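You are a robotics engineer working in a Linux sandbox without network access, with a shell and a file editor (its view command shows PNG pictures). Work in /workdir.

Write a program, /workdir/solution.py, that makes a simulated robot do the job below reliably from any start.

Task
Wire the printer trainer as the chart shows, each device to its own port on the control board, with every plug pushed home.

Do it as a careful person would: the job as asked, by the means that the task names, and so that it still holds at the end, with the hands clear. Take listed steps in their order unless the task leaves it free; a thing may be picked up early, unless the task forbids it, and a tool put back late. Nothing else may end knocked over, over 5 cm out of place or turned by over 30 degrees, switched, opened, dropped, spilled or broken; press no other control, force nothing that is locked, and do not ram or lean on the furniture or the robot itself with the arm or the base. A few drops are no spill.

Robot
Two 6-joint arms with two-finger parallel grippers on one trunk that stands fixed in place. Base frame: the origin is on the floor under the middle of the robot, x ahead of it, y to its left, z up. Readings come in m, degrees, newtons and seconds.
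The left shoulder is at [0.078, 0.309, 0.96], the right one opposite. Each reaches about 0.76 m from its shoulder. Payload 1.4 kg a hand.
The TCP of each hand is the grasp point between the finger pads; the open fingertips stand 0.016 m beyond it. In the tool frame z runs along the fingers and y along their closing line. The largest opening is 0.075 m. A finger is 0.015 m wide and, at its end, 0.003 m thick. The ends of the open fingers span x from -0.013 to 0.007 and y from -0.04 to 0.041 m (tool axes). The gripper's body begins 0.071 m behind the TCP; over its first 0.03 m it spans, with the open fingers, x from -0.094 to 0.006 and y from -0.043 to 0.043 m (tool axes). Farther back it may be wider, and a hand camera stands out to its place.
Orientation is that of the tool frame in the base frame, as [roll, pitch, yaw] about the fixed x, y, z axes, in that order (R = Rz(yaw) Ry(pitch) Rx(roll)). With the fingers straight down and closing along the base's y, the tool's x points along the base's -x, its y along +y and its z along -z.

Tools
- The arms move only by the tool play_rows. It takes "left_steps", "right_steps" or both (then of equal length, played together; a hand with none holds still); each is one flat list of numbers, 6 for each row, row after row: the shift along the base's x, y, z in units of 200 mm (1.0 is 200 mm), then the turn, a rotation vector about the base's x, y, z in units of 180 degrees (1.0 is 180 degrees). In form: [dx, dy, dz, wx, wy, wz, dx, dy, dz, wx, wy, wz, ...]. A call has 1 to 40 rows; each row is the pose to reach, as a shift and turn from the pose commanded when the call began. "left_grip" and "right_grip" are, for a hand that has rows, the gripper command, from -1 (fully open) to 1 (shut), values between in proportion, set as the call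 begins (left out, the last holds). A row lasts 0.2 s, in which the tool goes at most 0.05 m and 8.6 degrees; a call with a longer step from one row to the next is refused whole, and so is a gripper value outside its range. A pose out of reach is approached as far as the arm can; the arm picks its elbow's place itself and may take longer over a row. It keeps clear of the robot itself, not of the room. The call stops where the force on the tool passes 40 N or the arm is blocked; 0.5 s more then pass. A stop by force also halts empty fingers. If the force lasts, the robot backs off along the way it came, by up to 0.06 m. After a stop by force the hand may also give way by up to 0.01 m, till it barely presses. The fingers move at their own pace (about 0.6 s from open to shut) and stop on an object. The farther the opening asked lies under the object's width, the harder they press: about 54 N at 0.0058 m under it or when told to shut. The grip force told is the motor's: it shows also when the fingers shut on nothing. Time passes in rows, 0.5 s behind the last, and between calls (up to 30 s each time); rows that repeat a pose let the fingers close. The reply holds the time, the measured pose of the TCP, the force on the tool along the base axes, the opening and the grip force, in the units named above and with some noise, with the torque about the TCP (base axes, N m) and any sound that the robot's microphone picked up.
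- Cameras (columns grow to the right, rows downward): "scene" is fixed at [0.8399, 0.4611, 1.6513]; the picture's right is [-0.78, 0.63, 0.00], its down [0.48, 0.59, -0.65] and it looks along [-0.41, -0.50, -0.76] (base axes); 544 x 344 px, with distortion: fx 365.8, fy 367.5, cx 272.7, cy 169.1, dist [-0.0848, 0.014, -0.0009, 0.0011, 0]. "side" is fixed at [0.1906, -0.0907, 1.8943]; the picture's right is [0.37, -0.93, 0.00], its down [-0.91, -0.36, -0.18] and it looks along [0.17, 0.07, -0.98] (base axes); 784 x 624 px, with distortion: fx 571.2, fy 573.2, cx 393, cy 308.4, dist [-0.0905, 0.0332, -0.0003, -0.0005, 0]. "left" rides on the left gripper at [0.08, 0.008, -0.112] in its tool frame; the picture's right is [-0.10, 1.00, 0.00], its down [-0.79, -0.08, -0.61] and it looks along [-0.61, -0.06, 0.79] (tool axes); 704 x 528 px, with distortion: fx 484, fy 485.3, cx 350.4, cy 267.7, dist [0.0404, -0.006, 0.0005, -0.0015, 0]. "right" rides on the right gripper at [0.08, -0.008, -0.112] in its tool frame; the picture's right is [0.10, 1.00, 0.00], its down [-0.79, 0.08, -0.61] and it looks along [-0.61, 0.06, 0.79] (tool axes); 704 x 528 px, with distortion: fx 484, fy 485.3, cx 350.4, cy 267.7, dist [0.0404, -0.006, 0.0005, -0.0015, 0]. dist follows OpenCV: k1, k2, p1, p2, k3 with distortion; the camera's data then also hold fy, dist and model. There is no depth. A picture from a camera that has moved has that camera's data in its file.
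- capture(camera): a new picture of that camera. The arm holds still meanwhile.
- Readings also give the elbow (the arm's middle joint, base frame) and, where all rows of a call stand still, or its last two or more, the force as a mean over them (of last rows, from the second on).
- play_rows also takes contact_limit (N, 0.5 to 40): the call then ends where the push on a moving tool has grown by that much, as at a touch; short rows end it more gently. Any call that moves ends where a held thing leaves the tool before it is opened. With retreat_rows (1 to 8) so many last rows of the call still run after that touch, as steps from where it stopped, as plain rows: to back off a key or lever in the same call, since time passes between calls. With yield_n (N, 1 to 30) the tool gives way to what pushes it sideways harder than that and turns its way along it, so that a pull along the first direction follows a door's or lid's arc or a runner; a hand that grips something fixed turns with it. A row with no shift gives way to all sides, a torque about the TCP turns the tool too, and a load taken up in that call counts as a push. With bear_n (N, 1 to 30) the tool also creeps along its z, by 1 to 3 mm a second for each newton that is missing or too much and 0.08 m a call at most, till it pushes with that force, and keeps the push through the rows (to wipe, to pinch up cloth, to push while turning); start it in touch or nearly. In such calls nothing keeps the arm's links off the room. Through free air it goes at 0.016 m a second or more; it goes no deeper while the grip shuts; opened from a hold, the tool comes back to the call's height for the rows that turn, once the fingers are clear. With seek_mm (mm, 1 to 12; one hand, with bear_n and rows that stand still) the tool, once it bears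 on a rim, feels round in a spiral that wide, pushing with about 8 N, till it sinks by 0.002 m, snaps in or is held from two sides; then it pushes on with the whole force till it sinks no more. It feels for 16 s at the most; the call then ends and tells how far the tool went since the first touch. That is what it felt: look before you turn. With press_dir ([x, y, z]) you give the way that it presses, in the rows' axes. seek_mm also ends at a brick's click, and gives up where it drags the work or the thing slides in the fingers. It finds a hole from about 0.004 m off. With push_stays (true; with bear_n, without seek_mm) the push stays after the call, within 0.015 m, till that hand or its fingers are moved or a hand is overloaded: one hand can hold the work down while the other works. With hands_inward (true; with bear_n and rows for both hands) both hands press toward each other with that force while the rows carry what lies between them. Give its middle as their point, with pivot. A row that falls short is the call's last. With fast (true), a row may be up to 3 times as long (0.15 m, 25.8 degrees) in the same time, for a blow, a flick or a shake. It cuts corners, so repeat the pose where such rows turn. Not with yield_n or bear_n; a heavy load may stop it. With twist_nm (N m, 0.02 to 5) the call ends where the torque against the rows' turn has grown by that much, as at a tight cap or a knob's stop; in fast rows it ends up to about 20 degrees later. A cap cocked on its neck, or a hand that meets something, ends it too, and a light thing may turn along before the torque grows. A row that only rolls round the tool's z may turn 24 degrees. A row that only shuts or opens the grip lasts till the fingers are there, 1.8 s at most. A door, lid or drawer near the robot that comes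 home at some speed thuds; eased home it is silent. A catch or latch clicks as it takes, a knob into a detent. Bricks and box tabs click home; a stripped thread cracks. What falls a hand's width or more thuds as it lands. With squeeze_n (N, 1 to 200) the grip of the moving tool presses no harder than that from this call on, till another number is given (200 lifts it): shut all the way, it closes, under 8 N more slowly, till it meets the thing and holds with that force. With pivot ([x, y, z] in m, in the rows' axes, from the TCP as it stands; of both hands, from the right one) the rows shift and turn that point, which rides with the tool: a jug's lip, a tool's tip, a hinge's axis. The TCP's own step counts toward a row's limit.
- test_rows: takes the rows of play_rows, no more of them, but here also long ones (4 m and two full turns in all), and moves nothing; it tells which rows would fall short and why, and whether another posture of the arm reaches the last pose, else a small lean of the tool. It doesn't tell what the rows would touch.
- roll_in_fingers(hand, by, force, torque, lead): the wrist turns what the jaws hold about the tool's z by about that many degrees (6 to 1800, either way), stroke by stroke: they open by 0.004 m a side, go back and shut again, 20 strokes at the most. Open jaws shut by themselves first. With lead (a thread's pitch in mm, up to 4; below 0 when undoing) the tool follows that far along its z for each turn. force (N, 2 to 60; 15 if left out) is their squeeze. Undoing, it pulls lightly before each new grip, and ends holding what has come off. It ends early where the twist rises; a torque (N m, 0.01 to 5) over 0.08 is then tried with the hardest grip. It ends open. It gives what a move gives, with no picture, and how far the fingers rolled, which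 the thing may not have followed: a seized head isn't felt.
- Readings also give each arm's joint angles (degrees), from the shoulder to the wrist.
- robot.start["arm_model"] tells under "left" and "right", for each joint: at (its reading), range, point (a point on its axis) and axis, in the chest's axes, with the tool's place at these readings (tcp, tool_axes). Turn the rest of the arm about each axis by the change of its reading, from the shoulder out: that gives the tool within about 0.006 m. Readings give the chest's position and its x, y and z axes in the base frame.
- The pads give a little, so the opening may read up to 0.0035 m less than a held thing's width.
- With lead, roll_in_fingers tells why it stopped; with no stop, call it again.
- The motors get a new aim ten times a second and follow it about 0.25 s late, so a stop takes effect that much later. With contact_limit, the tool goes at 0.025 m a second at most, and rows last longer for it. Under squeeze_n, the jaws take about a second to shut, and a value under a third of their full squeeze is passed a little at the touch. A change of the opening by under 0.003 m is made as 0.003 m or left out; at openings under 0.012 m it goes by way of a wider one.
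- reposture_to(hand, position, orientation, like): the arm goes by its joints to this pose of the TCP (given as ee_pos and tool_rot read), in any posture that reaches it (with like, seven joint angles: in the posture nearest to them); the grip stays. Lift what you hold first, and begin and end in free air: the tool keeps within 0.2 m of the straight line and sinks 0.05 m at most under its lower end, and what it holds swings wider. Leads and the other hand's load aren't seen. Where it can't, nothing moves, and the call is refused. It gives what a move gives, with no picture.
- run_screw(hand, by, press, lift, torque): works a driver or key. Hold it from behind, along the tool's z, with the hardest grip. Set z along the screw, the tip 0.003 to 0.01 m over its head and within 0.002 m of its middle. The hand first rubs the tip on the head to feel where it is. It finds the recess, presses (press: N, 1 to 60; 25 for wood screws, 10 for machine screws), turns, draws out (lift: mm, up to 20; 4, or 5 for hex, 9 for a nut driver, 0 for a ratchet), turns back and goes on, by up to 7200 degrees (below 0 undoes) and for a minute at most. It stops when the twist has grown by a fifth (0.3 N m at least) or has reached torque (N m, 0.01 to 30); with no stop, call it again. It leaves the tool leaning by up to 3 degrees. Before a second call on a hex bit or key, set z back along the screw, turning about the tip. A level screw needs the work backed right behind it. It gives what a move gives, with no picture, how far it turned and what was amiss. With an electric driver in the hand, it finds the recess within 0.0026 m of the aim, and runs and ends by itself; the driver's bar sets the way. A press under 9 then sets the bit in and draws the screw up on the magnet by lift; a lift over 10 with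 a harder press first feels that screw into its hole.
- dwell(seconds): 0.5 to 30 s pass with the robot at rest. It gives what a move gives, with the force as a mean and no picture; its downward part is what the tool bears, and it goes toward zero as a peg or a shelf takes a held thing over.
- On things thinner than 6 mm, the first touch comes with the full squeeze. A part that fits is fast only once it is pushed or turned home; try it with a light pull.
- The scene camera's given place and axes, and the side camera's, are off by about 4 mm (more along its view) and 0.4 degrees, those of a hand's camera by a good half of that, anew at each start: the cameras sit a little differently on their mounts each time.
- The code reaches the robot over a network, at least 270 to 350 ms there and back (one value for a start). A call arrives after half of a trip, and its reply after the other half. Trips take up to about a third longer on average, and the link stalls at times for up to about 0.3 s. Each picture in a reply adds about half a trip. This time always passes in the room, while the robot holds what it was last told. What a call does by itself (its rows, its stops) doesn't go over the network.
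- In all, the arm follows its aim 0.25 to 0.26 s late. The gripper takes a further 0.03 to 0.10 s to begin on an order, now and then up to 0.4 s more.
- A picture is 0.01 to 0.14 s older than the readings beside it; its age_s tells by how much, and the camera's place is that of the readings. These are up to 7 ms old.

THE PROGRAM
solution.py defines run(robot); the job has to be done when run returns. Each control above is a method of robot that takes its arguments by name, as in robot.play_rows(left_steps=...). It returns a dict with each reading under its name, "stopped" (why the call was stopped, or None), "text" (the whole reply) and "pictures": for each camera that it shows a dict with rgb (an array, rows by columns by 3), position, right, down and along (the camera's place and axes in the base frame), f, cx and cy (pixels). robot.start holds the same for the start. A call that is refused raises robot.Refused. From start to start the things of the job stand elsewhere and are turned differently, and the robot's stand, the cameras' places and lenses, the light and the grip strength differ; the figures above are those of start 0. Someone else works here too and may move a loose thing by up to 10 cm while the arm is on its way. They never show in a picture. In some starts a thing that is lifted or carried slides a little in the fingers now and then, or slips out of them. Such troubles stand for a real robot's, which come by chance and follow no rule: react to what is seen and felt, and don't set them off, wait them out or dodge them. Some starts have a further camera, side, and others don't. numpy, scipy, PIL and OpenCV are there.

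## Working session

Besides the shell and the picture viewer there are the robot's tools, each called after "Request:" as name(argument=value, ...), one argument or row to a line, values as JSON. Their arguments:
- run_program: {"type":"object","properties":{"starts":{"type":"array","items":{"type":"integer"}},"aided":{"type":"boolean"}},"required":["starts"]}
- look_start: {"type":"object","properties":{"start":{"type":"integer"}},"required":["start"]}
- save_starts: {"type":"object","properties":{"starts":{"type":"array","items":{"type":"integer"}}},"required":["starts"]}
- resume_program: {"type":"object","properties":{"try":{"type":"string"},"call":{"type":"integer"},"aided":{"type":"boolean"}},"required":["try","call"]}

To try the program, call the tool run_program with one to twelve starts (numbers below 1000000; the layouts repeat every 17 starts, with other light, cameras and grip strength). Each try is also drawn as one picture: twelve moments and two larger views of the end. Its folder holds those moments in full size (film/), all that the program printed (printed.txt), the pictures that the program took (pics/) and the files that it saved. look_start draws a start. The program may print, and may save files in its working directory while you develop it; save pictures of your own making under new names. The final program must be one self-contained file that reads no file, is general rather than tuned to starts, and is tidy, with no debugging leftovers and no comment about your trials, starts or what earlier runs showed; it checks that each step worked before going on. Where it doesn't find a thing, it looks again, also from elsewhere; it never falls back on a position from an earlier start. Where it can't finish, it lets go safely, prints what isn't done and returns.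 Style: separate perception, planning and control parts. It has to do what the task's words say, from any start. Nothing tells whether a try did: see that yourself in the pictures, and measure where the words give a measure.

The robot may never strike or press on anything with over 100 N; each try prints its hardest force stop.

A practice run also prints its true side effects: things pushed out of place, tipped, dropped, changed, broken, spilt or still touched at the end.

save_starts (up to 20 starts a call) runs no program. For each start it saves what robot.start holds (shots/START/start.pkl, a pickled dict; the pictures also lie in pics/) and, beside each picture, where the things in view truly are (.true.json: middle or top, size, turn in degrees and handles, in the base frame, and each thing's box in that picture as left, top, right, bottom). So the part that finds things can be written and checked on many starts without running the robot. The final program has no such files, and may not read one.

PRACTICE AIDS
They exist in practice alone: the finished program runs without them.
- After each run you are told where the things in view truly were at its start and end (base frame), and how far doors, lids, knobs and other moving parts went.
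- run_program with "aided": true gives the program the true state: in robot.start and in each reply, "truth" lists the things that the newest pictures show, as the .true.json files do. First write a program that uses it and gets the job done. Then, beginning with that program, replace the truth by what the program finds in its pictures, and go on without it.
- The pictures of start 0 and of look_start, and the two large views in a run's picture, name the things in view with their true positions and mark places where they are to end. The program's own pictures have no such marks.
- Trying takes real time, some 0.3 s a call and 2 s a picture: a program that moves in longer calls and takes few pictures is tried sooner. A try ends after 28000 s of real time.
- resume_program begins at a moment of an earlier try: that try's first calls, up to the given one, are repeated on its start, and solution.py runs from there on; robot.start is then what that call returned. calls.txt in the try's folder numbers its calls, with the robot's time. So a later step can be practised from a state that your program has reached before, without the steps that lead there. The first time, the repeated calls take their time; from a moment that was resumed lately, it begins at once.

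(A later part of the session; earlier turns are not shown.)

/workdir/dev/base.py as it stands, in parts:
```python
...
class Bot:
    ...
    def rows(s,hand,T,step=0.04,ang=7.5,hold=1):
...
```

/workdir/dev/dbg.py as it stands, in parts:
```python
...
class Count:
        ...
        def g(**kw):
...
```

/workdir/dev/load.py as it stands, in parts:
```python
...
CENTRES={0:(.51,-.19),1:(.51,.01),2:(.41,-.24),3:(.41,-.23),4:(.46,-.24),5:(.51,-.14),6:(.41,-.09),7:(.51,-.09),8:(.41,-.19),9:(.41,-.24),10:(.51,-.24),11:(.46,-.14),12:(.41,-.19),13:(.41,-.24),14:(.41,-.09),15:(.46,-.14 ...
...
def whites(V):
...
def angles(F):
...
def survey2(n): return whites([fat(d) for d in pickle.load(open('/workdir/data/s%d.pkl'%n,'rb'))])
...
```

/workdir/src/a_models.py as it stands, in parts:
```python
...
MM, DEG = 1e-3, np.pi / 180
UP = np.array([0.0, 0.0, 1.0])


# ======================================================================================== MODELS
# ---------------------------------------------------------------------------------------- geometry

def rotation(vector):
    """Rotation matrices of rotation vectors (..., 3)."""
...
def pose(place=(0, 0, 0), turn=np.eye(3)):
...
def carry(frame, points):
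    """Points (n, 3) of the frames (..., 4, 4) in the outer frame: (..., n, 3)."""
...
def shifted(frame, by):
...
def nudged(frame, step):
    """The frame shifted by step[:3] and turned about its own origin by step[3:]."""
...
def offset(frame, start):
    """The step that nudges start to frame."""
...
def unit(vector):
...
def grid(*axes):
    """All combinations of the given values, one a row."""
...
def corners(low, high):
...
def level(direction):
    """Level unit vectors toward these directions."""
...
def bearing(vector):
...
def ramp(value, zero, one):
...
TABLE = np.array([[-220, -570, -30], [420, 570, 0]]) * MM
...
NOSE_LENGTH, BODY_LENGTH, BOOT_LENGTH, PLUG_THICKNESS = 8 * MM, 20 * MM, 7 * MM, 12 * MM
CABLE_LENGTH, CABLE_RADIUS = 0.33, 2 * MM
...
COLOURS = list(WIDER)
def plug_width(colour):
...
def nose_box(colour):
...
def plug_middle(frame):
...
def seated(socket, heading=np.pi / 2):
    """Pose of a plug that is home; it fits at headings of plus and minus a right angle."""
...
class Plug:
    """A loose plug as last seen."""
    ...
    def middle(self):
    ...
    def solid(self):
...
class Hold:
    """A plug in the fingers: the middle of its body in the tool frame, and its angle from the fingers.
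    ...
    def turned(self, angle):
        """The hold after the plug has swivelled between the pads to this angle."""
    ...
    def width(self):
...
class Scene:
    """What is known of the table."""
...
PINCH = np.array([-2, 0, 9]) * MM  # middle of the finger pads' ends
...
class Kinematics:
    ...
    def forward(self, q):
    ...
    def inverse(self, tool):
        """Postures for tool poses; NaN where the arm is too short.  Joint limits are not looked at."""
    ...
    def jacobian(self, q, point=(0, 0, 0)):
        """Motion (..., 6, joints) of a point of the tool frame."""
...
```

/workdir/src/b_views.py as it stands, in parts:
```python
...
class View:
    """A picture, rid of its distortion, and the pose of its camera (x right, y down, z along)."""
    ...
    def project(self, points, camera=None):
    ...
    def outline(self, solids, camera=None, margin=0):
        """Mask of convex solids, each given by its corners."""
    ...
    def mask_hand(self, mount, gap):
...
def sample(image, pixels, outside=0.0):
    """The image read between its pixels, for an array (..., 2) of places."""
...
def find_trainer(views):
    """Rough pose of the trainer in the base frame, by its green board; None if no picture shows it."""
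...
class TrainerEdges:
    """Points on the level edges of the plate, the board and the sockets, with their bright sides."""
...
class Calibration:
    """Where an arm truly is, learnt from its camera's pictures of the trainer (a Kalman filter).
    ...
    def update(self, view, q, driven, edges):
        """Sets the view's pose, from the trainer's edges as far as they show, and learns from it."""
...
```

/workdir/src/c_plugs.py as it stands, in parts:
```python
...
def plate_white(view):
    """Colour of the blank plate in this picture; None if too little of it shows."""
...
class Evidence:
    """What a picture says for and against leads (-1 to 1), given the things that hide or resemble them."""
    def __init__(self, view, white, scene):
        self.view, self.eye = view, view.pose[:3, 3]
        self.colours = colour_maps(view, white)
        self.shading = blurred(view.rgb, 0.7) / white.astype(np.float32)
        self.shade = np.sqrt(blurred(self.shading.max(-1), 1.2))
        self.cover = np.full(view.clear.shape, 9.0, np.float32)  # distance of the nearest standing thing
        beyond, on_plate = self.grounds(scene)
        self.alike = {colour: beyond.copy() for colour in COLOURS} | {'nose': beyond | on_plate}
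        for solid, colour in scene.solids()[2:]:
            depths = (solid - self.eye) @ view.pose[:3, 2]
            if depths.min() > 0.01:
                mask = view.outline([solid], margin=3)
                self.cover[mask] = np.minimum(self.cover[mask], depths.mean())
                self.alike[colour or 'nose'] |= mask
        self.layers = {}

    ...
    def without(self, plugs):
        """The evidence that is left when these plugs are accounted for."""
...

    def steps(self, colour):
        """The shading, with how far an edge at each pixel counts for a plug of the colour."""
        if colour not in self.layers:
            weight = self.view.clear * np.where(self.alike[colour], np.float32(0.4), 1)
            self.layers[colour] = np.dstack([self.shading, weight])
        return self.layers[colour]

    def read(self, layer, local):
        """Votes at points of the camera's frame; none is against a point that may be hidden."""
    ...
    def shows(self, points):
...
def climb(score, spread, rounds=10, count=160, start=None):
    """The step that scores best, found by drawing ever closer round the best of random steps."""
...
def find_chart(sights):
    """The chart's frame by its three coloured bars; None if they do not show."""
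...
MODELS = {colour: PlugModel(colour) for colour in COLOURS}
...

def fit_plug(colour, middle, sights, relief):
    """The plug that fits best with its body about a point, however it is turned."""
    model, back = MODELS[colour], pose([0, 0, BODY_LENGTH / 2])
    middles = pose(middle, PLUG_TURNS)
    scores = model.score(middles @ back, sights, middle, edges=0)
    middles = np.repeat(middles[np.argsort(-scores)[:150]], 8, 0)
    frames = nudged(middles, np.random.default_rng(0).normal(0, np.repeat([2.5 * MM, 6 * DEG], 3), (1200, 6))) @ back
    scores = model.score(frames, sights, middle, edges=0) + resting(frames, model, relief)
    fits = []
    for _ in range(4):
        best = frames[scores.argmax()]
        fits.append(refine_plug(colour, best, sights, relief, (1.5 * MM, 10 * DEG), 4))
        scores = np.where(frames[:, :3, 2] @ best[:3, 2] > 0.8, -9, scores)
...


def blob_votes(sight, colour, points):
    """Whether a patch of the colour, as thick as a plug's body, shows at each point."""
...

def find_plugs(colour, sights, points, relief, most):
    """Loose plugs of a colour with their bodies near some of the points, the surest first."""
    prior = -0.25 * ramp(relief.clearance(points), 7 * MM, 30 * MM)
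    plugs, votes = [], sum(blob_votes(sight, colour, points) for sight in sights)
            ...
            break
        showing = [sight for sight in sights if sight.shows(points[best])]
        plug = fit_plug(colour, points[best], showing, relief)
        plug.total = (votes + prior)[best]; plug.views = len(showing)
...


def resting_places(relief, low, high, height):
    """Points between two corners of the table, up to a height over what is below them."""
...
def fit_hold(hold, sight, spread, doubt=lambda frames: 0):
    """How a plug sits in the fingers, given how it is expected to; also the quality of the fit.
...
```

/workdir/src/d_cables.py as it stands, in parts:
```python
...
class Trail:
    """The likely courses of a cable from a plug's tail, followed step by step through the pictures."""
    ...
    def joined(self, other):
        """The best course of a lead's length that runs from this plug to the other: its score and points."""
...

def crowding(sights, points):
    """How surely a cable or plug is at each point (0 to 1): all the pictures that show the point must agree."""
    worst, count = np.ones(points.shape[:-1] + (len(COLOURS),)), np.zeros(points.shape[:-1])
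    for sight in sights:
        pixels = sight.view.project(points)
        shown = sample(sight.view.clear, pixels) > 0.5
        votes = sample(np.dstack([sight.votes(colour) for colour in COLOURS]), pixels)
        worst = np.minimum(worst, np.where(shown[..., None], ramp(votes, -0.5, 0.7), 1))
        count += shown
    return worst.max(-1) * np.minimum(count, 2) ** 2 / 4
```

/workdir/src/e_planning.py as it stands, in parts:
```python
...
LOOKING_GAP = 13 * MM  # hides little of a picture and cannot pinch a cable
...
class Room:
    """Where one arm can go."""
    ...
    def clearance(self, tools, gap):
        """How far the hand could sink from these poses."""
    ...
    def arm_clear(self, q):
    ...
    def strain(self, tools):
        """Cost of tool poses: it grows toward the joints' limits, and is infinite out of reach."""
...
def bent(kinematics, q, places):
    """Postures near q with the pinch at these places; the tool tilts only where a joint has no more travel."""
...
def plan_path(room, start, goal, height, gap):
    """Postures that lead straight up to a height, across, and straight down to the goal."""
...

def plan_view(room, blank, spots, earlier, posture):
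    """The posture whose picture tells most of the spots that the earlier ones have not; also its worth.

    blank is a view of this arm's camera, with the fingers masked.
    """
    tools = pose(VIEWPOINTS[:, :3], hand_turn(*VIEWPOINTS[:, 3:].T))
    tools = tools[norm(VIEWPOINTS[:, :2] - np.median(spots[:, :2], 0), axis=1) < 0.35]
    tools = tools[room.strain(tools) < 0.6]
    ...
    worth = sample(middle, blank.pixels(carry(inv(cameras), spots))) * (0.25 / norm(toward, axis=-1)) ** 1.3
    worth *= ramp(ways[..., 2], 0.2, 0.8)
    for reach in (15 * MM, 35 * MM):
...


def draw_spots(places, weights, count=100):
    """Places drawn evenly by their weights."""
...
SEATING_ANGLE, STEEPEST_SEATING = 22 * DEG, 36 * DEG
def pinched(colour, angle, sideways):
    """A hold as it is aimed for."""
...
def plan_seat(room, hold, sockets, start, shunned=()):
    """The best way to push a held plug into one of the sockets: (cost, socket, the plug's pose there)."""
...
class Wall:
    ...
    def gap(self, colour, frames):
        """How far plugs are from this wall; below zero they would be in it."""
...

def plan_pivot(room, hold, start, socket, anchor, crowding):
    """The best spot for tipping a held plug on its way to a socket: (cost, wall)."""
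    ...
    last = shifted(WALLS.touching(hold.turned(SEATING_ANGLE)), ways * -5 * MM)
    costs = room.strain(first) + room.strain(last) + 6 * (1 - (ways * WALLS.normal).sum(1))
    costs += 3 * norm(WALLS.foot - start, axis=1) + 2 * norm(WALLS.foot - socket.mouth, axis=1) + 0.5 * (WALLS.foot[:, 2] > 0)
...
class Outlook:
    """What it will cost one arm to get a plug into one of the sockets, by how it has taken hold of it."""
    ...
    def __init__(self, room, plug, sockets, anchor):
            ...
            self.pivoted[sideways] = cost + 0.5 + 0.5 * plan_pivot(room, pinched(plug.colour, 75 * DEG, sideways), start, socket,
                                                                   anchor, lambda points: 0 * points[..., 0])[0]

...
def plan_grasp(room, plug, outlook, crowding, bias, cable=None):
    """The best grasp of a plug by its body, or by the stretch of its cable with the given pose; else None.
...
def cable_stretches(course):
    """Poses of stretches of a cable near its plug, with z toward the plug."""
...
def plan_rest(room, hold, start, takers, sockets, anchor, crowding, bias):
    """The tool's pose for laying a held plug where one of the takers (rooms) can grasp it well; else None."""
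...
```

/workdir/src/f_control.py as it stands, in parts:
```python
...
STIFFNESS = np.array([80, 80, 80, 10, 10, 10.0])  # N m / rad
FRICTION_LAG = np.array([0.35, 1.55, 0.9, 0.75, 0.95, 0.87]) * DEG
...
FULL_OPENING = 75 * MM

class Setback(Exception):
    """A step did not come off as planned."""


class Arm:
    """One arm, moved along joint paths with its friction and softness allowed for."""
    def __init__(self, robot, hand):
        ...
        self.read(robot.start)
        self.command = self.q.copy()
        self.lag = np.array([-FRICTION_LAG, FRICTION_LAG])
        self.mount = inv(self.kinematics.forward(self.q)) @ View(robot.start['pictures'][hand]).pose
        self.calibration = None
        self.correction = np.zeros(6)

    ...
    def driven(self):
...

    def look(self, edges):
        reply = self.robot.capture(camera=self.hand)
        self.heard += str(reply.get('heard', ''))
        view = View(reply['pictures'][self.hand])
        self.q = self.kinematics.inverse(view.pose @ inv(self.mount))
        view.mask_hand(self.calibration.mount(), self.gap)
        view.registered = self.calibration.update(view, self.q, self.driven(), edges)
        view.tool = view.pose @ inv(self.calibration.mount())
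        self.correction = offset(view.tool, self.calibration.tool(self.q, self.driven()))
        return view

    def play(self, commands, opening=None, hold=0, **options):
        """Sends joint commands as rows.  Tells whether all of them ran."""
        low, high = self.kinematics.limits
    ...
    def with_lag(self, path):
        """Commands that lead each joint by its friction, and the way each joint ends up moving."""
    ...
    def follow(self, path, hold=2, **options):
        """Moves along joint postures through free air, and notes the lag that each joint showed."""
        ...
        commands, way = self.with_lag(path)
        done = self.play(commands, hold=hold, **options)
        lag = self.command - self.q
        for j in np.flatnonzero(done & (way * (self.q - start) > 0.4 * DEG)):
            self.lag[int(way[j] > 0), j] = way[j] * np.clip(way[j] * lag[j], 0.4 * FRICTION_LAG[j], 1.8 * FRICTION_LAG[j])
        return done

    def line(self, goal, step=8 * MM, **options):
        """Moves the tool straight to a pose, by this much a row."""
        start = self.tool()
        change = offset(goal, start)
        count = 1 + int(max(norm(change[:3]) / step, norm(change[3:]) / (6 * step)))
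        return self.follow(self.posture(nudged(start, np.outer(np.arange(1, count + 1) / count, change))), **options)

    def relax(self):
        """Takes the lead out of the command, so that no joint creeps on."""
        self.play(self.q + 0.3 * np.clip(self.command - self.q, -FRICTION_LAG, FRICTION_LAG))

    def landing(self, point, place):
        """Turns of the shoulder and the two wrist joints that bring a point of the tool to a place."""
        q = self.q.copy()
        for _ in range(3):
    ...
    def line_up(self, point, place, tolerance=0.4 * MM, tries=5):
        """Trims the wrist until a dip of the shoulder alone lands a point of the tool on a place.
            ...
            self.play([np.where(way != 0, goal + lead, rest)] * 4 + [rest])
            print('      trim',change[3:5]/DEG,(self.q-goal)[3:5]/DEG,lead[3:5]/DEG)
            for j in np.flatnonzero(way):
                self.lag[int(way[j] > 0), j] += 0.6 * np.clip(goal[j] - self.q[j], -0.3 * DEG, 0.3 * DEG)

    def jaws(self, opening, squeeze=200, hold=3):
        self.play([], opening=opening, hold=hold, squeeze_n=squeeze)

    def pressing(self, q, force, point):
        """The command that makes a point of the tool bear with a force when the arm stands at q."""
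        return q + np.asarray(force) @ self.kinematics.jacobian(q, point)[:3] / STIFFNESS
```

```bash
cd /workdir && python3 - <<'EOF'
p='/workdir/src/d_cables.py'; s=open(p).read()
i=s.index('def crowding')
s=s[:i]+'''def crowding(sights, points):
    """How surely a cable or plug is at each point (0 to 1): all the pictures that show the point must agree."""
    worst, count = np.ones(points.shape[:-1]), np.zeros(points.shape[:-1])
    for sight in sights:
        pixels = sight.view.project(points)
        shown = sample(sight.view.clear, pixels) > 0.5
        worst = np.minimum(worst, np.where(shown, sample(sight.clutter(), pixels), 1))
        count += shown
    return worst * np.minimum(count, 2) ** 2 / 4


def mate_odds(socket, plugs, before, sights, relief):
    """Log odds of each loose plug being the other end of the lead in the socket.

    The cable should run from the socket to it and to no other plug, and it should have moved since before.
    """
    root = Trail(seated(socket), socket.colour, sights, relief, 0.25)
    trails = [Trail(plug.frame, plug.colour, sights, relief, 0.25) for plug in plugs]
    odds = []
    for plug, trail in zip(plugs, trails):
        link = root.joined(trail)[0]
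        rival = max([trail.joined(other)[0] for other in trails if other is not trail], default=0)
        moved = min([norm(plug.solid().mean(0) - other.solid().mean(0)) for other in before], default=1)
        plug.why = (link, rival, moved)
        odds.append(0.5 * np.clip(link, -8, 14) - 0.3 * np.clip(rival, 0, 12) + 6 * ramp(moved, 4 * MM, 20 * MM))
    return np.array(odds)
'''
open(p,'w').write(s)

p='/workdir/src/c_plugs.py'; s=open(p).read()
s=s.replace('''    def steps(self, colour):
''','''    def clutter(self):
        """Where any lead shows, with a rim round it."""
        if 'clutter' not in self.layers:
            votes = np.max([self.votes(colour) for colour in COLOURS], 0).astype(np.float32)
            self.layers['clutter'] = cv2.dilate(ramp(votes, 0.2, 0.8), np.ones((7, 7), np.uint8))
        return self.layers['clutter']

    def steps(self, colour):
''')
s=s.replace('''def fit_plug(colour, middle, sights, relief):
''','''def realign_plug(plug, sight):
    """The plug shifted over the table to where this picture shows it; its quality is that in this picture."""
    def score(steps):
        frames = shifted(plug.frame, np.c_[steps, np.zeros(len(steps))])
        return MODELS[plug.colour].score(frames, [sight], plug.middle()) - (norm(steps, axis=1) / 0.03) ** 2

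    step, value = climb(score, [4 * MM] * 2, 5)
    return Plug(plug.colour, shifted(plug.frame, [*step, 0]), value)


def fit_plug(colour, middle, sights, relief):
''')
s=s.replace('''        showing = [sight for sight in sights if sight.shows(points[best])]
''','''        showing = showing_best(sights, points[best])
''')
s=s.replace('''def find_plugs(colour''','''def showing_best(sights, point):
    """The few pictures that show a point from nearest."""
    return sorted((sight for sight in sights if sight.shows(point)), key=lambda sight: norm(sight.eye - point))[:5]


def find_plugs(colour''')
s=s.replace('''    """Loose plugs of a colour with their bodies near some of the points, the surest first."""
''','''    """Loose plugs of a colour with their bodies near some of the points, the surest first."""
''')
s+='''

def seated_quality(socket, sights):
    """How well the pictures show a plug in a socket, on average; None if none shows the socket."""
    frame = seated(socket)
    showing = showing_best(sights, plug_middle(frame))
    return MODELS[socket.colour].score(frame[None], showing, plug_middle(frame))[0] / len(showing) if showing else None
'''
open(p,'w').write(s)

p='/workdir/src/f_control.py'; s=open(p).read()
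s=s.replace('''class Setback(Exception):
    """A step did not come off as planned."""


''','')
s=s.replace('''        self.mount = inv(self.kinematics.forward(self.q)) @ View(robot.start['pictures'][hand]).pose
        self.calibration = None
''','''        self.blank = View(robot.start['pictures'][hand])
        self.mount = inv(self.kinematics.forward(self.q)) @ self.blank.pose
        self.blank.mask_hand(self.mount, LOOKING_GAP)
        self.calibration = None
        self.whites = []
''')
s=s.replace('''    def look(self, edges):
        reply = self.robot.capture(camera=self.hand)
        self.heard += str(reply.get('heard', ''))
        view = View(reply['pictures'][self.hand])
        self.q = self.kinematics.inverse(view.pose @ inv(self.mount))
        view.mask_hand(self.calibration.mount(), self.gap)
        view.registered = self.calibration.update(view, self.q, self.driven(), edges)
        view.tool = view.pose @ inv(self.calibration.mount())
        self.correction = offset(view.tool, self.calibration.tool(self.q, self.driven()))
        return view
''','''    def capture(self):
        reply = self.robot.capture(camera=self.hand)
        self.heard += str(reply.get('heard', ''))
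        view = View(reply['pictures'][self.hand])
        self.q = self.kinematics.inverse(view.pose @ inv(self.mount))
        return view

    def look(self, scene, hold=None):
        """Takes a picture, learns from it where the hand truly is, and gives its evidence."""
        view, mount = self.capture(), self.calibration.mount()
        view.mask_hand(mount, self.gap)
        clear = view.clear
        if hold is not None:
            view.clear = clear & ~view.outline([Plug(hold.colour, hold.frame()).solid()], mount, 10)
        view.registered = self.calibration.update(view, self.q, self.driven(), TrainerEdges(scene.sockets))
        view.clear, view.tool = clear, view.pose @ inv(self.calibration.mount())
        self.correction = offset(view.tool, self.calibration.tool(self.q, self.driven()))
        white = plate_white(view) if view.registered else None
        if white is not None:
            self.whites.append(white)
        return Evidence(view, np.median(self.whites, 0) if self.whites else np.percentile(view.rgb, 95, (0, 1)), scene)
''')
s=s.replace('''        """Sends joint commands as rows.  Tells whether all of them ran."""''','''        """Sends joint commands as rows."""''')
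s=s.replace('''                self.command = self.q.copy()
                return False
        return True
''','''                self.command = self.q.copy()
                raise Setback(f'the {self.hand} arm was stopped')
''')
s=s.replace('''        done = self.play(commands, hold=hold, **options)
        lag = self.command - self.q
        for j in np.flatnonzero(done & (way * (self.q - start) > 0.4 * DEG)):
            self.lag[int(way[j] > 0), j] = way[j] * np.clip(way[j] * lag[j], 0.4 * FRICTION_LAG[j], 1.8 * FRICTION_LAG[j])
        return done
''','''        self.play(commands, hold=hold, **options)
        lag = self.command - self.q
        for j in np.flatnonzero((hold > 0) & (way != 0) & (abs(self.q - start) > 0.4 * DEG)):
            self.lag[int(way[j] > 0), j] = way[j] * np.clip(way[j] * lag[j], 0.4 * FRICTION_LAG[j], 1.8 * FRICTION_LAG[j])

    def travel(self, relief, goal, height, **options):
        """Moves over everything to a posture or a tool pose."""
        self.correction = np.zeros(6)
        goal = goal if goal.ndim == 1 else self.posture(goal)
        self.follow(plan_path(Room(self.calibration, relief), self.q, goal, height, self.gap), **options)
''')
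s=s.replace('''        return self.follow(self.posture(nudged(start, np.outer(np.arange(1, count + 1) / count, change))), **options)
''','''        self.follow(self.posture(nudged(start, np.outer(np.arange(1, count + 1) / count, change))), **options)

    def rise(self, by, step=8 * MM, **options):
        """Lifts the hand straight up, however it has to tilt for that."""
        count = 1 + int(by / step)
        start = (self.kinematics.forward(self.q) @ pose(PINCH))[:3, 3]
        places = start + np.outer(np.arange(1, count + 1) / count, by * UP)
        self.follow(bent(self.kinematics, np.tile(self.q, (count, 1)), places), **options)
''')
s=s.replace('''            print('      trim',change[3:5]/DEG,(self.q-goal)[3:5]/DEG,lead[3:5]/DEG)
''','')
s=s.replace('''    def jaws(self''','''    def lower(self, point, place, tolerance, beyond=0.0):
        """Brings a point of the tool exactly down on a place a few millimetres below it."""
        self.line_up(point, place, tolerance)
        dip = self.landing(point, place)[1] + beyond
        if dip > 0:
            command = self.command.copy()
            command[1] = self.q[1] + dip + self.lag[1, 1]
            self.play(np.linspace(self.command, command, 4)[1:], hold=2)

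    def shove(self, goal, way):
        """Moves the tool level along a way to a pose, leading it on as far as a resistance holds it back."""
        change = offset(goal, self.tool())[:3]
        length = max(change @ way, 2 * MM)
        gone = np.arange(2.5 * MM, length + 0.026, 2.5 * MM)
        tools = shifted(goal, np.outer(gone - length, way) + np.outer(np.minimum(gone / length - 1, 0), change * UP))
        postures = self.calibration.posture(nudged(tools, -self.correction), margin=0)
        commands = self.with_lag(postures[np.cumsum(np.isnan(postures[:, 0])) == 0])[0]
        done, lead = 0, 4 * MM
        while done < len(commands):
            upto = max(np.searchsorted(gone, length + lead), done + 1)
            self.play(commands[done:upto], hold=2)
            done, short = upto, offset(goal, self.tool())[:3] @ way
            if short < 1.5 * MM:
                break
            lead += short

    def jaws(self''')
s=s.replace('''    def pressing(self, q, force, point):
        """The command that makes a point of the tool bear with a force when the arm stands at q."""
        return q + np.asarray(force) @ self.kinematics.jacobian(q, point)[:3] / STIFFNESS
''','''    def press(self, q, point, forces):
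        """Makes a point of the tool bear down with one force after the other, from where it was at posture q."""
        self.play(q - np.outer(forces, self.kinematics.jacobian(q, point)[2] / STIFFNESS), hold=1)

    def hears(self, sound):
        """Whether the sound has been heard since it was last asked for."""
        heard, self.heard = sound in self.heard, self.heard.replace(sound, '')
        return heard
''')
open(p,'w').write(s)

p='/workdir/src/a_models.py'; s=open(p).read()
s=s.replace('''UP = np.array([0.0, 0.0, 1.0])

''','''UP = np.array([0.0, 0.0, 1.0])


class Setback(Exception):
    """A step did not come off as planned."""

''',1)
open(p,'w').write(s)
EOF
cat > src/g_task.py <<'EOF'


# ========================================================================================== TASK

FREE_HEIGHT, CARRYING_HEIGHT = 0.16, 0.125
MOST_ROUNDS = 70


def bell(points, middle, width):
    """A normal density over the table."""
    return np.exp(-0.5 * (norm((points - middle)[:, :2], axis=1) / width) ** 2) / width ** 2


class Job:
    """Wires the trainer, one plug a round, with one arm at a time."""

    def __init__(self, robot):
        self.robot, self.scene = robot, Scene()
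        self.arms = [Arm(robot, hand) for hand in ('right', 'left')]
        self.arm = None  # the one at work
        self.hold = None  # what it holds
        self.sights = []  # the pictures of this round
        self.before = []  # the loose plugs as they lay when a lead was begun
        self.spent = []  # tool poses from which nothing came since the last plug went home
        self.phantoms = []  # places where a plug seemed to be and was not

    # ------------------------------------------------------------------------------------ getting about

    def relief(self, without=None):
        return self.scene.relief([plug for plug in self.scene.loose if plug is not without])

    def room(self):
        return Room(self.arm.calibration, self.relief())

    def use(self, arm):
        if arm is not self.arm:
            self.park()
            self.arm = arm

    def park(self):
        """Draws the working arm back to its own side."""
        if self.arm is not None:
            side, room = 1 if self.arm.hand == 'left' else -1, self.room()
            postures = grid(side * np.arange(50, -21, -5), [-5], [85], [84], [90], [-20 * side]) * DEG
            free = (room.clearance(self.arm.calibration.tool(postures), FULL_OPENING) > 0) & room.arm_clear(postures)
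            self.arm.travel(room.relief, postures[free.argmax()], FREE_HEIGHT, hold=0)
            self.arm = None

    def look(self):
        return self.arm.look(self.scene, self.hold)

    def view(self, spots, earlier, arms=None):
        """Takes the picture that tells most of these spots."""
        relief, plans = self.relief(), []
        for arm in arms or self.arms:
            posture, worth = plan_view(Room(arm.calibration, relief), arm.blank, spots, earlier, arm.q)
            plans.append((worth * (1 if arm is self.arm else 0.6), arm, posture))
        worth, arm, posture = max(plans, key=lambda plan: plan[0])
        if worth == 0:
            raise Setback('no camera can be brought to bear')
        self.use(arm)
        arm.travel(relief, posture, FREE_HEIGHT, opening=LOOKING_GAP, squeeze_n=200)
        return self.look()

    # ------------------------------------------------------------------------------------ finding things

    def locate_trainer(self):
        views = [View(picture) for picture in self.robot.start['pictures'].values()]
        for arm, inward in itertools.product(self.arms, (0.3, 0.7, 1.1)):
            if find_trainer(views) is None:
                home, side = arm.q, 1 if arm.hand == 'left' else -1
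                arm.follow([np.array([-side * inward, 0, 1.3, 1.3, np.pi / 2, 0])])
                views.append(arm.capture())
                arm.follow([home])
        trainer = find_trainer(views)
        if trainer is None:
            raise Setback('the trainer was not found')
        for arm in self.arms:
            arm.calibration = Calibration(arm.kinematics, trainer, arm.mount)

    def calibrate(self, arm):
        """Looks at the trainer from several sides, so that the arm learns where it truly is."""
        spots, sights = np.array([socket.mouth + 8 * MM * UP for socket in self.scene.sockets]), []
        while arm.calibration.pictures < 4:
            if len(sights) == 10:
                raise Setback(f'the {arm.hand} camera does not make out the trainer')
            sights.append(self.view(spots, sights, [arm]))
        return [sight for sight in sights if sight.view.registered][1:]

    def locate_chart(self):
        spots, sights = grid([0.19, 0.26], np.linspace(-0.2, 0.2, 9), [0.05]), []
        scene, known = self.scene, self.scene.chart
        for _ in range(4):
            sights.append(self.view_chart(spots, sights))
            scene.chart = find_chart(sights)
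            if scene.chart is not None:
                return
            scene.chart = known

    def view_chart(self, spots, earlier):
        relief = self.relief()
        plans = [(*plan_view(Room(arm.calibration, relief), arm.blank, spots, earlier, arm.q, facing=-level(0.0)), arm)
                 for arm in self.arms]
        posture, _, arm = max(plans, key=lambda plan: plan[1] * (1 if plan[2] is self.arm else 0.8))
        self.use(arm)
        arm.travel(relief, posture, FREE_HEIGHT, opening=LOOKING_GAP)
        return self.look()

    def check_sockets(self, sights):
        """Notes which sockets hold a plug, looking again at those that the pictures leave in doubt."""
        for _ in range(6):
            empty = Scene()
            fresh = [Evidence(sight.view, sight.white, empty) for sight in sights]
            unseen = [socket for socket in self.scene.sockets if len(showing_best(fresh, socket.mouth + 10 * MM * UP)) < 2]
            if not unseen:
                break
            sights = sights + [self.view(np.array([socket.mouth + 30 * MM * UP for socket in unseen]), sights)]
        for socket in self.scene.sockets:
            socket.quality = quality = seated_quality(socket, fresh)
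            if quality is not None:
                socket.filled = quality > (0.2 if socket.filled else 0.5)

    def note_plugs(self, colour, places, relief):
        """Finds the loose plugs of a colour in this round's pictures, and forgets those that are gone."""
        open_sockets = sum(not socket.filled and socket.colour == colour for socket in self.scene.sockets)
        plugs = find_plugs(colour, self.sights, places, relief, open_sockets)
        for plug in plugs:
            plug.quality *= 0.5 ** sum(norm(plug.middle() - place) < 12 * MM for place in self.phantoms)

        def settled(old):
            return (any(norm(old.middle() - plug.middle()) < 12 * MM for plug in plugs)
                    or len(showing_best(self.sights, old.middle())) > 1 and norm(places - old.middle(), axis=1).min() < 8 * MM)

        self.scene.loose = [old for old in self.scene.loose if old.colour != colour or not settled(old)] + plugs
        return plugs

    def first_survey(self):
        relief = self.scene.relief()
        places = resting_places(relief, np.array([-0.22, -0.42]), np.array([0.24, 0.42]), 22 * MM)
        for side in (1, -1):
            spots = grid(np.linspace(-0.17, 0.17, 12), side * np.linspace(0.22, 0.31, 4), [8 * MM])
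            for _ in range(3):
                self.sights.append(self.view(spots, self.sights))
        for colour in COLOURS:
            self.note_plugs(colour, places, relief)

    def search(self, colour, sockets, anchor):
        """Looks round for plugs that may go into the sockets; with an anchor, for the other end of its lead."""
        relief, self.sights = self.scene.relief(), []
        places = resting_places(relief, *TABLE, 45 * MM)
        known = sorted((plug for plug in self.scene.loose if plug.colour == colour),
                       key=lambda plug: min(norm(plug.middle() - socket.mouth) for socket in ([anchor] if anchor else sockets)))
        known = [plug for plug in known if norm(plug.middle() - known[0].middle()) < 0.2]
        prior = 0.15 * bell(places, 0 * UP, 0.3) + sum(bell(places, plug.middle(), 0.03) / len(known) for plug in known)
        if anchor is not None:
            prior += 1.5 * bell(places, anchor.mouth, 0.11)
            near = norm(places - anchor.mouth, axis=1) < CABLE_LENGTH + 0.04
            places, prior = places[near], prior[near]
        votes, focus = np.zeros(len(places)), None
        for count in range(1, 13):
            spots = focus.solid() + 6 * MM * UP if focus else draw_spots(places, prior * np.exp(np.clip(4 * votes, -3, 4)))
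            self.sights.append(self.view(spots, self.sights))
            votes += blob_votes(self.sights[-1], colour, places)
            if count > 1:
                plugs = self.note_plugs(colour, places, relief)
                plugs = plugs if anchor is None else self.mates(anchor, plugs, relief, count)
                sure = [plug for plug in plugs if plug.quality > (1.3 if count < 8 else 0.8)
                        and len(showing_best(self.sights, plug.middle())) > 1]
                if sure:
                    return sure
                focus = plugs[0] if plugs and focus is None else None
        raise Setback(f'no loose {colour} plug was found')

    def mates(self, anchor, plugs, relief, views):
        """The plug that is the other end of the lead in the anchor socket, if it can be told yet."""
        loose = sum(not socket.filled and socket.colour == anchor.colour for socket in self.scene.sockets)
        if loose == 1 or not plugs:
            return plugs
        odds = mate_odds(anchor, plugs, self.before, self.sights, relief)
        best, second = np.sort(np.r_[odds, -1])[:-3:-1]
        counted = sum(plug.colour == anchor.colour for plug in self.scene.loose) == loose
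        return [plugs[odds.argmax()]] if best - second > 7 - 0.5 * views - 2 * counted and best > 0 else []

    # ------------------------------------------------------------------------------------ handling a plug

    def bias(self, tools):
        """Cost of trying again what has not worked."""
        return sum(1.5 * np.exp(-(norm(tools[:, :3, 3] - other[:3, 3], axis=1) / 0.025) ** 2
                                - (norm(tools[:, :3, :3] - other[:3, :3], axis=(1, 2)) / 0.6) ** 2) for other in self.spent)

    def choose_grasp(self, plugs, sockets, anchor):
        """The cheapest of the grasps that either arm could make: (arm, plug, grasp)."""
        relief = self.scene.relief()
        for colour in COLOURS:
            places = np.concatenate([resting_places(relief, plug.middle() - 0.06, plug.middle() + 0.06, 30 * MM) for plug in plugs])
            if colour != plugs[0].colour:
                self.note_plugs(colour, places, relief)
        options = []
        for plug, arm in itertools.product(plugs, self.arms):
            room, rest = Room(arm.calibration, self.relief(plug)), [sight.without([plug]) for sight in self.sights]
            outlook = Outlook(room, plug, sockets, anchor)
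            course = Trail(plug.frame, plug.colour, self.sights, relief, 0.08).course()
            for cable in (None, *cable_stretches(course)[:4]):
                grasp = plan_grasp(room, plug, outlook, lambda points: crowding(rest, points), self.bias, cable)
                if grasp is not None:
                    options.append((grasp.cost + 0.3 * (arm is not self.arm), arm, plug, grasp))
                    if grasp.cost < outlook.relaying + 2:
                        break
        if not options:
            raise Setback('no hand can get at the plug')
        return min(options, key=lambda option: option[0])[1:]

    def take(self, plug, grasp):
        """Grasps a plug and lifts it a little."""
        arm, relief = self.arm, self.relief(plug)
        self.spent.append(grasp.tool)
        arm.travel(relief, shifted(grasp.tool, 0.032 * UP), FREE_HEIGHT, opening=grasp.opening)
        sight = self.look()
        seen = realign_plug(plug, sight)
        if seen.quality < 0.25 and not grasp.by_cable:
            self.phantoms.append(plug.middle())
            raise Setback('the plug is not where it was seen')
        tool = shifted(grasp.tool, (seen.middle() - plug.middle()) * (seen.quality > 0.25))
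        arm.line(shifted(tool, 6 * MM * UP), 6 * MM)
        arm.relax()
        arm.lower(PINCH, carry(tool, [PINCH])[0], 1 * MM)
        arm.relax()
        arm.jaws(0, 20, 6)
        hold = grasp.hold
        widths = np.array([2 * CABLE_RADIUS] if grasp.by_cable else [plug_width(plug.colour), PLUG_THICKNESS]) - 0.45 * MM
        if abs(arm.gap - widths).min() > (2 if grasp.by_cable else 1) * MM:
            arm.jaws(grasp.opening)
            raise Setback('the fingers did not close on the plug')
        self.hold = Hold(plug.colour, hold.middle, hold.angle, abs(arm.gap - widths).argmin() == 1)
        self.scene.loose.remove(plug)
        arm.rise(0.035)
        if not grasp.by_cable:
            self.inspect(self.look(), 4 * MM)

    def inspect(self, sight, depth_spread, contact=None):
        """Sees how the plug sits in the fingers; contact(frames) is the gap to what it is known to touch."""
        hold, tool = self.hold, sight.view.tool
        if self.arm.gap < hold.width() - 4 * MM:
            raise Setback('the plug has slipped out')
        tip = carry(tool, [hold.tip()])[0]

        def doubt(frames):
            depth = (carry(frames, [[0, 0, NOSE_LENGTH]])[:, 0] - tip) @ unit(tip - sight.eye)
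            return (depth / depth_spread) ** 2 + (0 if contact is None else np.minimum((contact(frames) / (0.4 * MM)) ** 2, 30))

        self.hold, quality = fit_hold(hold, sight, [4 * MM, 0.7 * MM, 4 * MM, 14 * DEG], doubt)
        self.quality = quality
        if quality < 0.2:
            self.hold = hold
            raise Setback('the plug does not sit well in the fingers')

    def pivot(self, sockets, anchor):
        """Tips the plug in the fingers by pushing its nose against an edge of the trainer."""
        arm, room, hold = self.arm, self.room(), self.hold
        start = arm.tool()[:3, 3]
        cost, socket, _ = plan_seat(room, pinched(hold.colour, SEATING_ANGLE, hold.sideways), sockets, start)
        more, wall = plan_pivot(room, hold, start, socket, anchor, lambda points: crowding(self.sights, points), self.bias)
        if not np.isfinite(cost + more) or hold.angle > 105 * DEG:
            raise Setback('this hand cannot get the plug to its socket')
        way = level(wall.heading)
        self.spent.append(wall.touching(hold))
        arm.travel(room.relief, shifted(wall.touching(hold), way * 8 * MM + 7 * MM * UP), CARRYING_HEIGHT)
        arm.relax()
        self.inspect(self.look(), 2 * MM)
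        first = shifted(wall.touching(self.hold), way * 7 * MM)
        arm.lower(PINCH, carry(first, [PINCH])[0], 2.5 * MM)
        arm.jaws(0, 1, 4)
        self.hold = self.hold.turned(SEATING_ANGLE)
        arm.shove(shifted(wall.touching(self.hold), -1.5 * MM * UP), -way)
        arm.jaws(0)
        try:
            self.inspect(self.look(), 4 * MM, lambda frames: wall.gap(hold.colour, frames))
        finally:
            arm.line(shifted(arm.tool(), way * 8 * MM + 6 * MM * UP), hold=0)

    def insert(self, sockets):
        """Tries to push the plug home; gives the socket that it went into, or None if it has to be tipped anew."""
        arm, room, missed, seat = self.arm, self.room(), [], None
        for attempt in range(9):
            if self.hold.angle > STEEPEST_SEATING:
                return None
            last, (cost, socket, seat) = seat, plan_seat(room, self.hold, sockets, arm.tool()[:3, 3], missed[2:])
            if not np.isfinite(cost):
                raise Setback('this hand cannot get the plug to its socket')
            over = shifted(seat @ inv(self.hold.frame()), (NOSE_LENGTH + 6 * MM) * UP)
            if last is None or not np.allclose(last, seat):
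                arm.travel(room.relief, shifted(over, 16 * MM * UP), CARRYING_HEIGHT, hold=0, opening=0, squeeze_n=200)
            else:
                arm.rise(16 * MM, hold=0)
            arm.line(over, 5 * MM)
            arm.relax()
            self.inspect(self.look(), 0.5 * MM)
            if self.push_home(socket):
                return socket
            missed.append(seat)
        raise Setback('the plug does not go in')

    def push_home(self, socket):
        arm, tip = self.arm, self.hold.tip()
        arm.lower(tip, socket.mouth, 0.4 * MM, 0.4 * DEG)
        touching = arm.q
        arm.hears('snap')
        try:
            arm.press(touching, tip, [6, 9, 12, 15, 18, 20, 22, 24, 26, 28])
            if 'snap' not in arm.heard and carry(arm.tool(), [tip])[0, 2] < socket.mouth[2] - 6.5 * MM:
                arm.press(touching, tip, [30, 32, 34, 36])
        except Setback:
            pass  # the stop on force is as good an end of the push as any
        if arm.hears('snap'):
            arm.play(arm.q)
            return True
        arm.press(touching, tip, [15, 6])
        nose = corners(*nose_box(self.hold.colour))
        self.inspect(self.look(), 1.5 * MM, lambda frames: carry(frames, nose)[..., 2].min(1) - socket.mouth[2])
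        return False

    def let_go(self):
        width, self.hold = self.arm.gap, None
        self.arm.jaws(max(width + 8 * MM, 18 * MM))
        self.arm.rise(0.04, 10 * MM, hold=0)

    def lay_down(self, sockets, anchor):
        """Lays the held plug where it can be taken well next time."""
        arm, room, hold = self.arm, self.room(), self.hold
        start, rooms = arm.tool()[:3, 3], [Room(other.calibration, room.relief) for other in self.arms]
        aimed = pinched(hold.colour, SEATING_ANGLE, hold.sideways)
        takers = [taker for taker in rooms if np.isfinite(plan_seat(taker, aimed, sockets, start)[0])]
        tool = plan_rest(room, hold, start, takers, sockets, anchor, lambda points: crowding(self.sights, points), self.bias)
        if tool is not None and arm.gap > 1.5 * MM:
            self.spent.append(tool)
            arm.travel(room.relief, shifted(tool, 2 * MM * UP), CARRYING_HEIGHT)
            arm.relax()
        self.scene.loose.append(Plug(hold.colour, arm.tool() @ hold.frame()))
        self.let_go()

    # ------------------------------------------------------------------------------------ the rounds

    def next_task(self):
        """The sockets that the next plug may go into, and the socket that holds its lead's other end, if any."""
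        for pair in self.scene.connections:
            if pair[0].filled != pair[1].filled:
                empty, anchor = sorted(pair, key=lambda socket: socket.filled)
                return [empty], anchor
        empty = [socket for socket in self.scene.sockets if not socket.filled]
        return [socket for socket in empty if socket.colour == empty[0].colour], None

    def round(self, sockets, anchor):
        """Finds a plug, takes it, and pushes it home or else lays it down somewhere better."""
        if anchor is None and sockets[0].colour != 'black':
            self.locate_chart()
        arm, plug, grasp = self.choose_grasp(self.search(sockets[0].colour, sockets, anchor), sockets, anchor)
        if anchor is None:
            self.before = [other for other in self.scene.loose if other.colour == plug.colour and other is not plug]
        self.use(arm)
        try:
            self.take(plug, grasp)
            for _ in range(0 if grasp.by_cable or self.hold.angle < -15 * DEG else 4):
                socket = self.insert(sockets)
                if socket is not None:
                    socket.filled, self.spent, self.phantoms = True, [], []
                    self.let_go()
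                    return
                self.pivot(sockets, anchor)
        finally:
            if self.hold is not None:
                self.lay_down(sockets, anchor)

    def work(self):
        self.locate_trainer()
        for arm in self.arms:
            self.sights += self.calibrate(arm)
        self.locate_chart()
        self.check_sockets(self.sights)
        self.first_survey()
        for _ in range(MOST_ROUNDS):
            try:
                if any([arm.hears('pop') for arm in self.arms]) or not self.next_task()[0]:
                    self.check_sockets([])
                sockets, anchor = self.next_task()
                if not sockets:
                    return
                self.round(sockets, anchor)
            except Setback as setback:
                print(f'Trying again, as {setback}.')

    def finish(self):
        if self.hold is not None:
            self.let_go()
        self.park()


def run(robot):
    job = Job(robot)
    for step in (job.work, job.finish):
        try:
            step()
        except (Setback, robot.Refused) as setback:
            print(f'Stopped, as {setback}.')
    missing = [socket.name for socket in job.scene.sockets if not socket.filled]
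    print('Not done: no plug in ' + ', '.join(missing) + '.' if missing else 'All plugs are home.')
EOF
python3 - <<'EOF'
p='/workdir/src/e_planning.py'; s=open(p).read()
s=s.replace("def plan_view(room, blank, spots, earlier, posture):","def plan_view(room, blank, spots, earlier, posture, facing=UP):")
s=s.replace("    blank is a view of this arm's camera, with the fingers masked.\n","    blank is a view of this arm's camera, with the fingers masked; the spots are best seen from where they are facing.\n")
s=s.replace("worth *= ramp(ways[..., 2], 0.2, 0.8)","worth *= ramp(ways @ facing, 0.2, 0.8)")
s=s.replace("np.median(spots[:, :2], 0), axis=1) < 0.35]","np.median(spots[:, :2], 0), axis=1) < 0.4]")
s=s.replace("def plan_pivot(room, hold, start, socket, anchor, crowding):","def plan_pivot(room, hold, start, socket, anchor, crowding, bias):")
s=s.replace("    costs = room.strain(first) + room.strain(last) + 6 *","    costs = room.strain(first) + room.strain(last) + bias(first) + 6 *")
s=s.replace("anchor, lambda points: 0 * points[..., 0])[0]","anchor, lambda points: 0 * points[..., 0], lambda tools: 0)[0]")
open(p,'w').write(s)
p='/workdir/src/c_plugs.py'; s=open(p).read()
s=s.replace("self.view, self.eye = view, view.pose[:3, 3]","self.view, self.white, self.eye = view, white, view.pose[:3, 3]")
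open(p,'w').write(s)
EOF
```

```text
(no output)
```

```bash
cd /workdir && cat > dev/t20.py <<'EOF'
exec(open('/workdir/dev/load.py').read())
for n in map(int,sys.argv[1:]):
    st=pickle.load(open('shots/%d/start.pkl'%n,'rb')); R=type('R',(),{'start':st,'Refused':Exception}); job=Job(R)
    for a in job.arms: a.calibration=Calibration(a.kinematics,pose([*CENTRES[n],.74]),a.mount)
    V=survey2(n); sc=job.scene; sc.chart=find_chart([Evidence(v,v.white,sc) for v in V]); rel=sc.relief(); print('start',n,CENTRES[n])
    for h,s in (('right',-1),('left',1)):
        W=[v for v in V if v.hand==h]; job.sights=[Evidence(v,v.white,sc) for v in (W[4],W[5],W[-2],W[-1])]
        pts=resting_places(rel,np.array([-.22,min(s*.1,s*.42)]),np.array([.25,max(s*.1,s*.42)]),0.03)
        for c in COLOURS: job.note_plugs(c,pts,rel)
        for p in [p for p in sc.loose if p.middle()[1]*s>0]:
            socks=[k for k in sc.sockets if k.colour==p.colour]; t=time.time()
            try: arm,p,g=job.choose_grasp([p],socks,None)
            except Setback as e: print('  ',p.colour,(p.middle()*1e3).round(),angles(p.frame).round(),e); continue
            t=time.time()-t; T=g.tool; room=Room(arm.calibration,job.relief(p))
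            o='%-6s %s %s q%.1f -> %s cost %.1f head %.0f th %.0f mid %s open %.0f %s'%(p.colour,(p.middle()*1e3).round(),angles(p.frame).round(),p.quality,arm.hand,g.cost,bearing(np.cross(T[:3,1],UP))/DEG,g.hold.angle/DEG,(g.hold.middle*1e3).round(),g.opening*1e3,'CABLE'*g.by_cable+'SIDE'*g.hold.sideways)
            c,k,seat=plan_seat(room,pinched(p.colour,SEATING_ANGLE,g.hold.sideways),socks,p.middle()); m,w=plan_pivot(room,g.hold,p.middle(),k,None,lambda x:crowding(job.sights,x),job.bias)
            if np.isfinite(c+m) and 0<g.hold.angle<100*DEG and not g.by_cable: o+=' | %s %.1f wall %s %.0f %.1f'%(k.name,c,(w.foot*1e3).round(),w.heading/DEG,m)
            else:
                rooms=[Room(a.calibration,room.relief) for a in job.arms]; takers=[r for r in rooms if np.isfinite(plan_seat(r,pinched(p.colour,SEATING_ANGLE,g.hold.sideways),socks,p.middle())[0])]
                t1=time.time(); tool=plan_rest(room,g.hold,p.middle(),takers,socks,None,lambda x:crowding(job.sights,x),job.bias); F=tool@g.hold.frame(); o+=' | REST %s %s takers %d %.1fs'%((plug_middle(F)*1e3).round(),angles(F).round(),len(takers),time.time()-t1)
            t1=time.time(); path=plan_path(room,arm.q,arm.calibration.posture(shifted(T,.03*UP)),.16,.03)
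            print('  ',o,'t %.1f path %d %.2fs'%(t,len(path),time.time()-t1))
    a=job.arms[0]; t=time.time(); q,w=plan_view(Room(a.calibration,rel),a.blank,np.array([s.mouth+8*MM*UP for s in sc.sockets]),[],a.q); print(q/DEG,w,time.time()-t)
EOF
timeout 550 python3 dev/t20.py 4 7 2>&1 | tail -50
```

```text
start 4 (0.46, -0.24)
   black  [ -79. -234.    7.] [115.   1.  -0.] q3.6 -> right cost 2.6 head -65 th 74 mid [ 2.  0. 13.] open 32  | Y MOTOR 1.9 wall [-105. -200.    0.] -90 0.6 t 0.4 path 13 0.01s
   black  [ -25. -236.    7.] [100.   1.  -2.] q4.4 -> right cost 2.3 head -80 th 74 mid [ 2.  0. 13.] open 32  | Y MOTOR 1.6 wall [ -45. -200.    0.] -90 0.5 t 0.4 path 14 0.01s
   black  [-115. -252.    7.] [115.   1.   0.] q3.2 -> right cost 3.1 head -65 th 74 mid [ 2.  0. 13.] open 32  | Y MOTOR 2.4 wall [-105. -200.    0.] -90 0.6 t 0.4 path 12 0.01s
   black  [  15. -229.    7.] [100.   2.  -2.] q3.4 -> right cost 2.2 head -80 th 73 mid [ 2.  0. 13.] open 32  | Y MOTOR 1.5 wall [ 135. -185.    0.] 0 0.7 t 0.7 path 15 0.01s
   blue   [ 119. -222.    6.] [89.  1. -5.] q2.5 -> right cost 5.5 head -91 th 84 mid [ 2. -0. 15.] open 28  | port FAN 2.7 wall [ 135. -185.    0.] 0 0.7 t 0.4 path 18 0.01s
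   blue   [  79. -221.    6.] [89. -0. -3.] q1.7 -> right cost 11.2 head 87 th -81 mid [-34.   0.  15.] open 19 CABLE | REST [ -20. -180.   19.] [80. -0.  0.] takers 1 0.2s t 1.6 path 23 0.01s
   black  [-54. 301.   7.] [-74.   2.  -0.] q3.5 -> right cost 3.8 head 106 th 93 mid [ 3. -0. 11.] open 32  | Z MOTOR 1.9 wall [-15. 200.   0.] 90 0.4 t 0.4 path 17 0.01s
   black  [-163.  212.    6.] [-73.  -1.   1.] q2.2 -> right cost 2.6 head 107 th 76 mid [ 1.  0. 14.] open 32  | port X 1.7 wall [-90. 200.   0.] 90 0.4 t 0.4 path 16 0.01s
   black  [-125.  224.    7.] [-72.  -0.   1.] q2.2 -> right cost 2.2 head 108 th 75 mid [ 2.  0. 13.] open 32  | port X 1.5 wall [-90. 200.   0.] 90 0.3 t 0.4 path 16 0.01s
   black  [-93. 290.   7.] [-74.   1.  -1.] q2.2 -> right cost 3.2 head 118 th 74 mid [ 2. -0. 13.] open 32  | Z MOTOR 2.1 wall [-30. 200.   0.] 90 0.5 t 0.4 path 17 0.01s
   yellow [ 11. 289.   5.] [-68.   1.  -0.] q2.6 -> right cost 7.4 head 112 th 84 mid [ 2.  0. 16.] open 28  | port STOP 4.0 wall [-15. 200.   0.] 90 1.0 t 0.8 path 18 0.01s
   yellow [ 49. 304.   6.] [-68.   1.   3.] q2.8 -> right cost 9.5 head 112 th 94 mid [ 3.  0. 15.] open 28  | port STOP 4.3 wall [-15. 200.   0.] 90 1.1 t 0.8 path 18 0.01s
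   red    [ 83. 248.   6.] [-71.   0.   1.] q2.5 -> left cost 13.8 head -71 th -69 mid [-29.  -0.  27.] open 19 CABLE | REST [-20. 180.  19.] [-60.   0.   0.] takers 1 0.1s t 0.9 path 20 0.01s
   red    [121. 260.   6.] [-72.  -1.   0.] q1.9 -> left cost 11.1 head -72 th -56 mid [-3.  0. 16.] open 28  | REST [-20. 180.  19.] [-60.  -0.   0.] takers 1 0.1s t 0.4 path 20 0.01s
[  9.53  19.67 103.57  44.86  91.98   9.3 ] 0.7803182990625683 0.18352842330932617
start 7 (0.51, -0.09)
   black  [ -28. -246.    2.] [92.  1. -1.] q4.0 -> right cost 3.8 head -88 th 74 mid [ 0.  0. 17.] open 32  | Y MOTOR 1.8 wall [ -60. -200.    0.] -90 0.6 t 0.3 path 14 0.01s
   black  [  16. -255.    2.] [96.  1. -1.] q3.2 -> right cost 3.9 head -84 th 74 mid [ 0.  0. 17.] open 32  | Y MOTOR 1.8 wall [ -60. -200.    0.] -90 0.7 t 0.3 path 15 0.01s
   black  [-159. -239.    3.] [120.   1.   2.] q2.8 -> right cost 4.7 head -60 th 74 mid [ 1.  0. 17.] open 32  | Y MOTOR 2.7 wall [ -75. -200.    0.] -90 0.7 t 0.4 path 14 0.01s
   black  [-124. -220.    3.] [121.   1.   1.] q2.6 -> right cost 4.4 head -59 th 74 mid [ 1.  0. 17.] open 32  | Y MOTOR 2.2 wall [ -75. -200.    0.] -90 0.5 t 0.4 path 13 0.01s
   blue   [  78. -282.    2.] [59.  0. -0.] q1.6 -> right cost 7.4 head -121 th 85 mid [ 2.  0. 16.] open 21  | port FAN 2.9 wall [ -60. -200.    0.] -90 1.0 t 0.8 path 19 0.01s
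   blue [ 101. -293.    2.] [68. -1. -0.] no hand can get at the plug
   black  [-54. 310.   6.] [-83.   3.  -1.] q2.7 -> left cost 2.9 head 97 th 72 mid [ 1.  0. 13.] open 32  | Z MOTOR 2.0 wall [ -0. 200.   0.] 75 1.0 t 0.8 path 18 0.01s
   black  [-170.  247.    6.] [-82.   1.   3.] q2.3 -> left cost 3.6 head 86 th 74 mid [ 1.  0. 14.] open 32  | port X 2.1 wall [-15. 200.   0.] 75 1.3 t 0.4 path 18 0.01s
   black  [-130.  253.    6.] [-81.   2.   3.] q2.2 -> left cost 3.1 head 99 th 63 mid [ 0.  0. 15.] open 32  | port X 1.9 wall [-15. 200.   0.] 75 1.2 t 0.4 path 19 0.01s
   black  [-86. 296.   7.] [-83.  -0.   1.] q2.1 -> left cost 3.0 head 97 th 75 mid [ 2. -0. 13.] open 32  | Z MOTOR 2.1 wall [ -0. 200.   0.] 75 1.1 t 0.4 path 18 0.01s
   yellow [ -1. 284.   6.] [-73.   0.  -0.] q2.6 -> left cost 12.8 head -73 th -89 mid [-34.   0.  14.] open 19 CABLE | REST [-180.   80.    7.] [-100.    0.    0.] takers 1 0.1s t 1.0 path 20 0.01s
   yellow [ 38. 292.   6.] [-74.  -4.   3.] q1.9 -> left cost 10.3 head -74 th -89 mid [-6.  0. 12.] open 28  | REST [-180.   80.    7.] [-100.   -0.    0.] takers 1 0.1s t 0.3 path 20 0.01s
   red    [152. 203.   6.] [-113.    2.    4.] q2.3 -> left cost 13.4 head 55 th 87 mid [ 3.  0. 16.] open 21  | REST [-180.   80.    7.] [-120.    0.    0.] takers 1 0.1s t 0.4 path 17 0.01s
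   red [188. 186.   6.] [-111.    4.    1.] no hand can get at the plug
[27.23 41.18 69.96 57.98 95.48 26.7 ] 0.7888381032066791 0.1480727195739746
```

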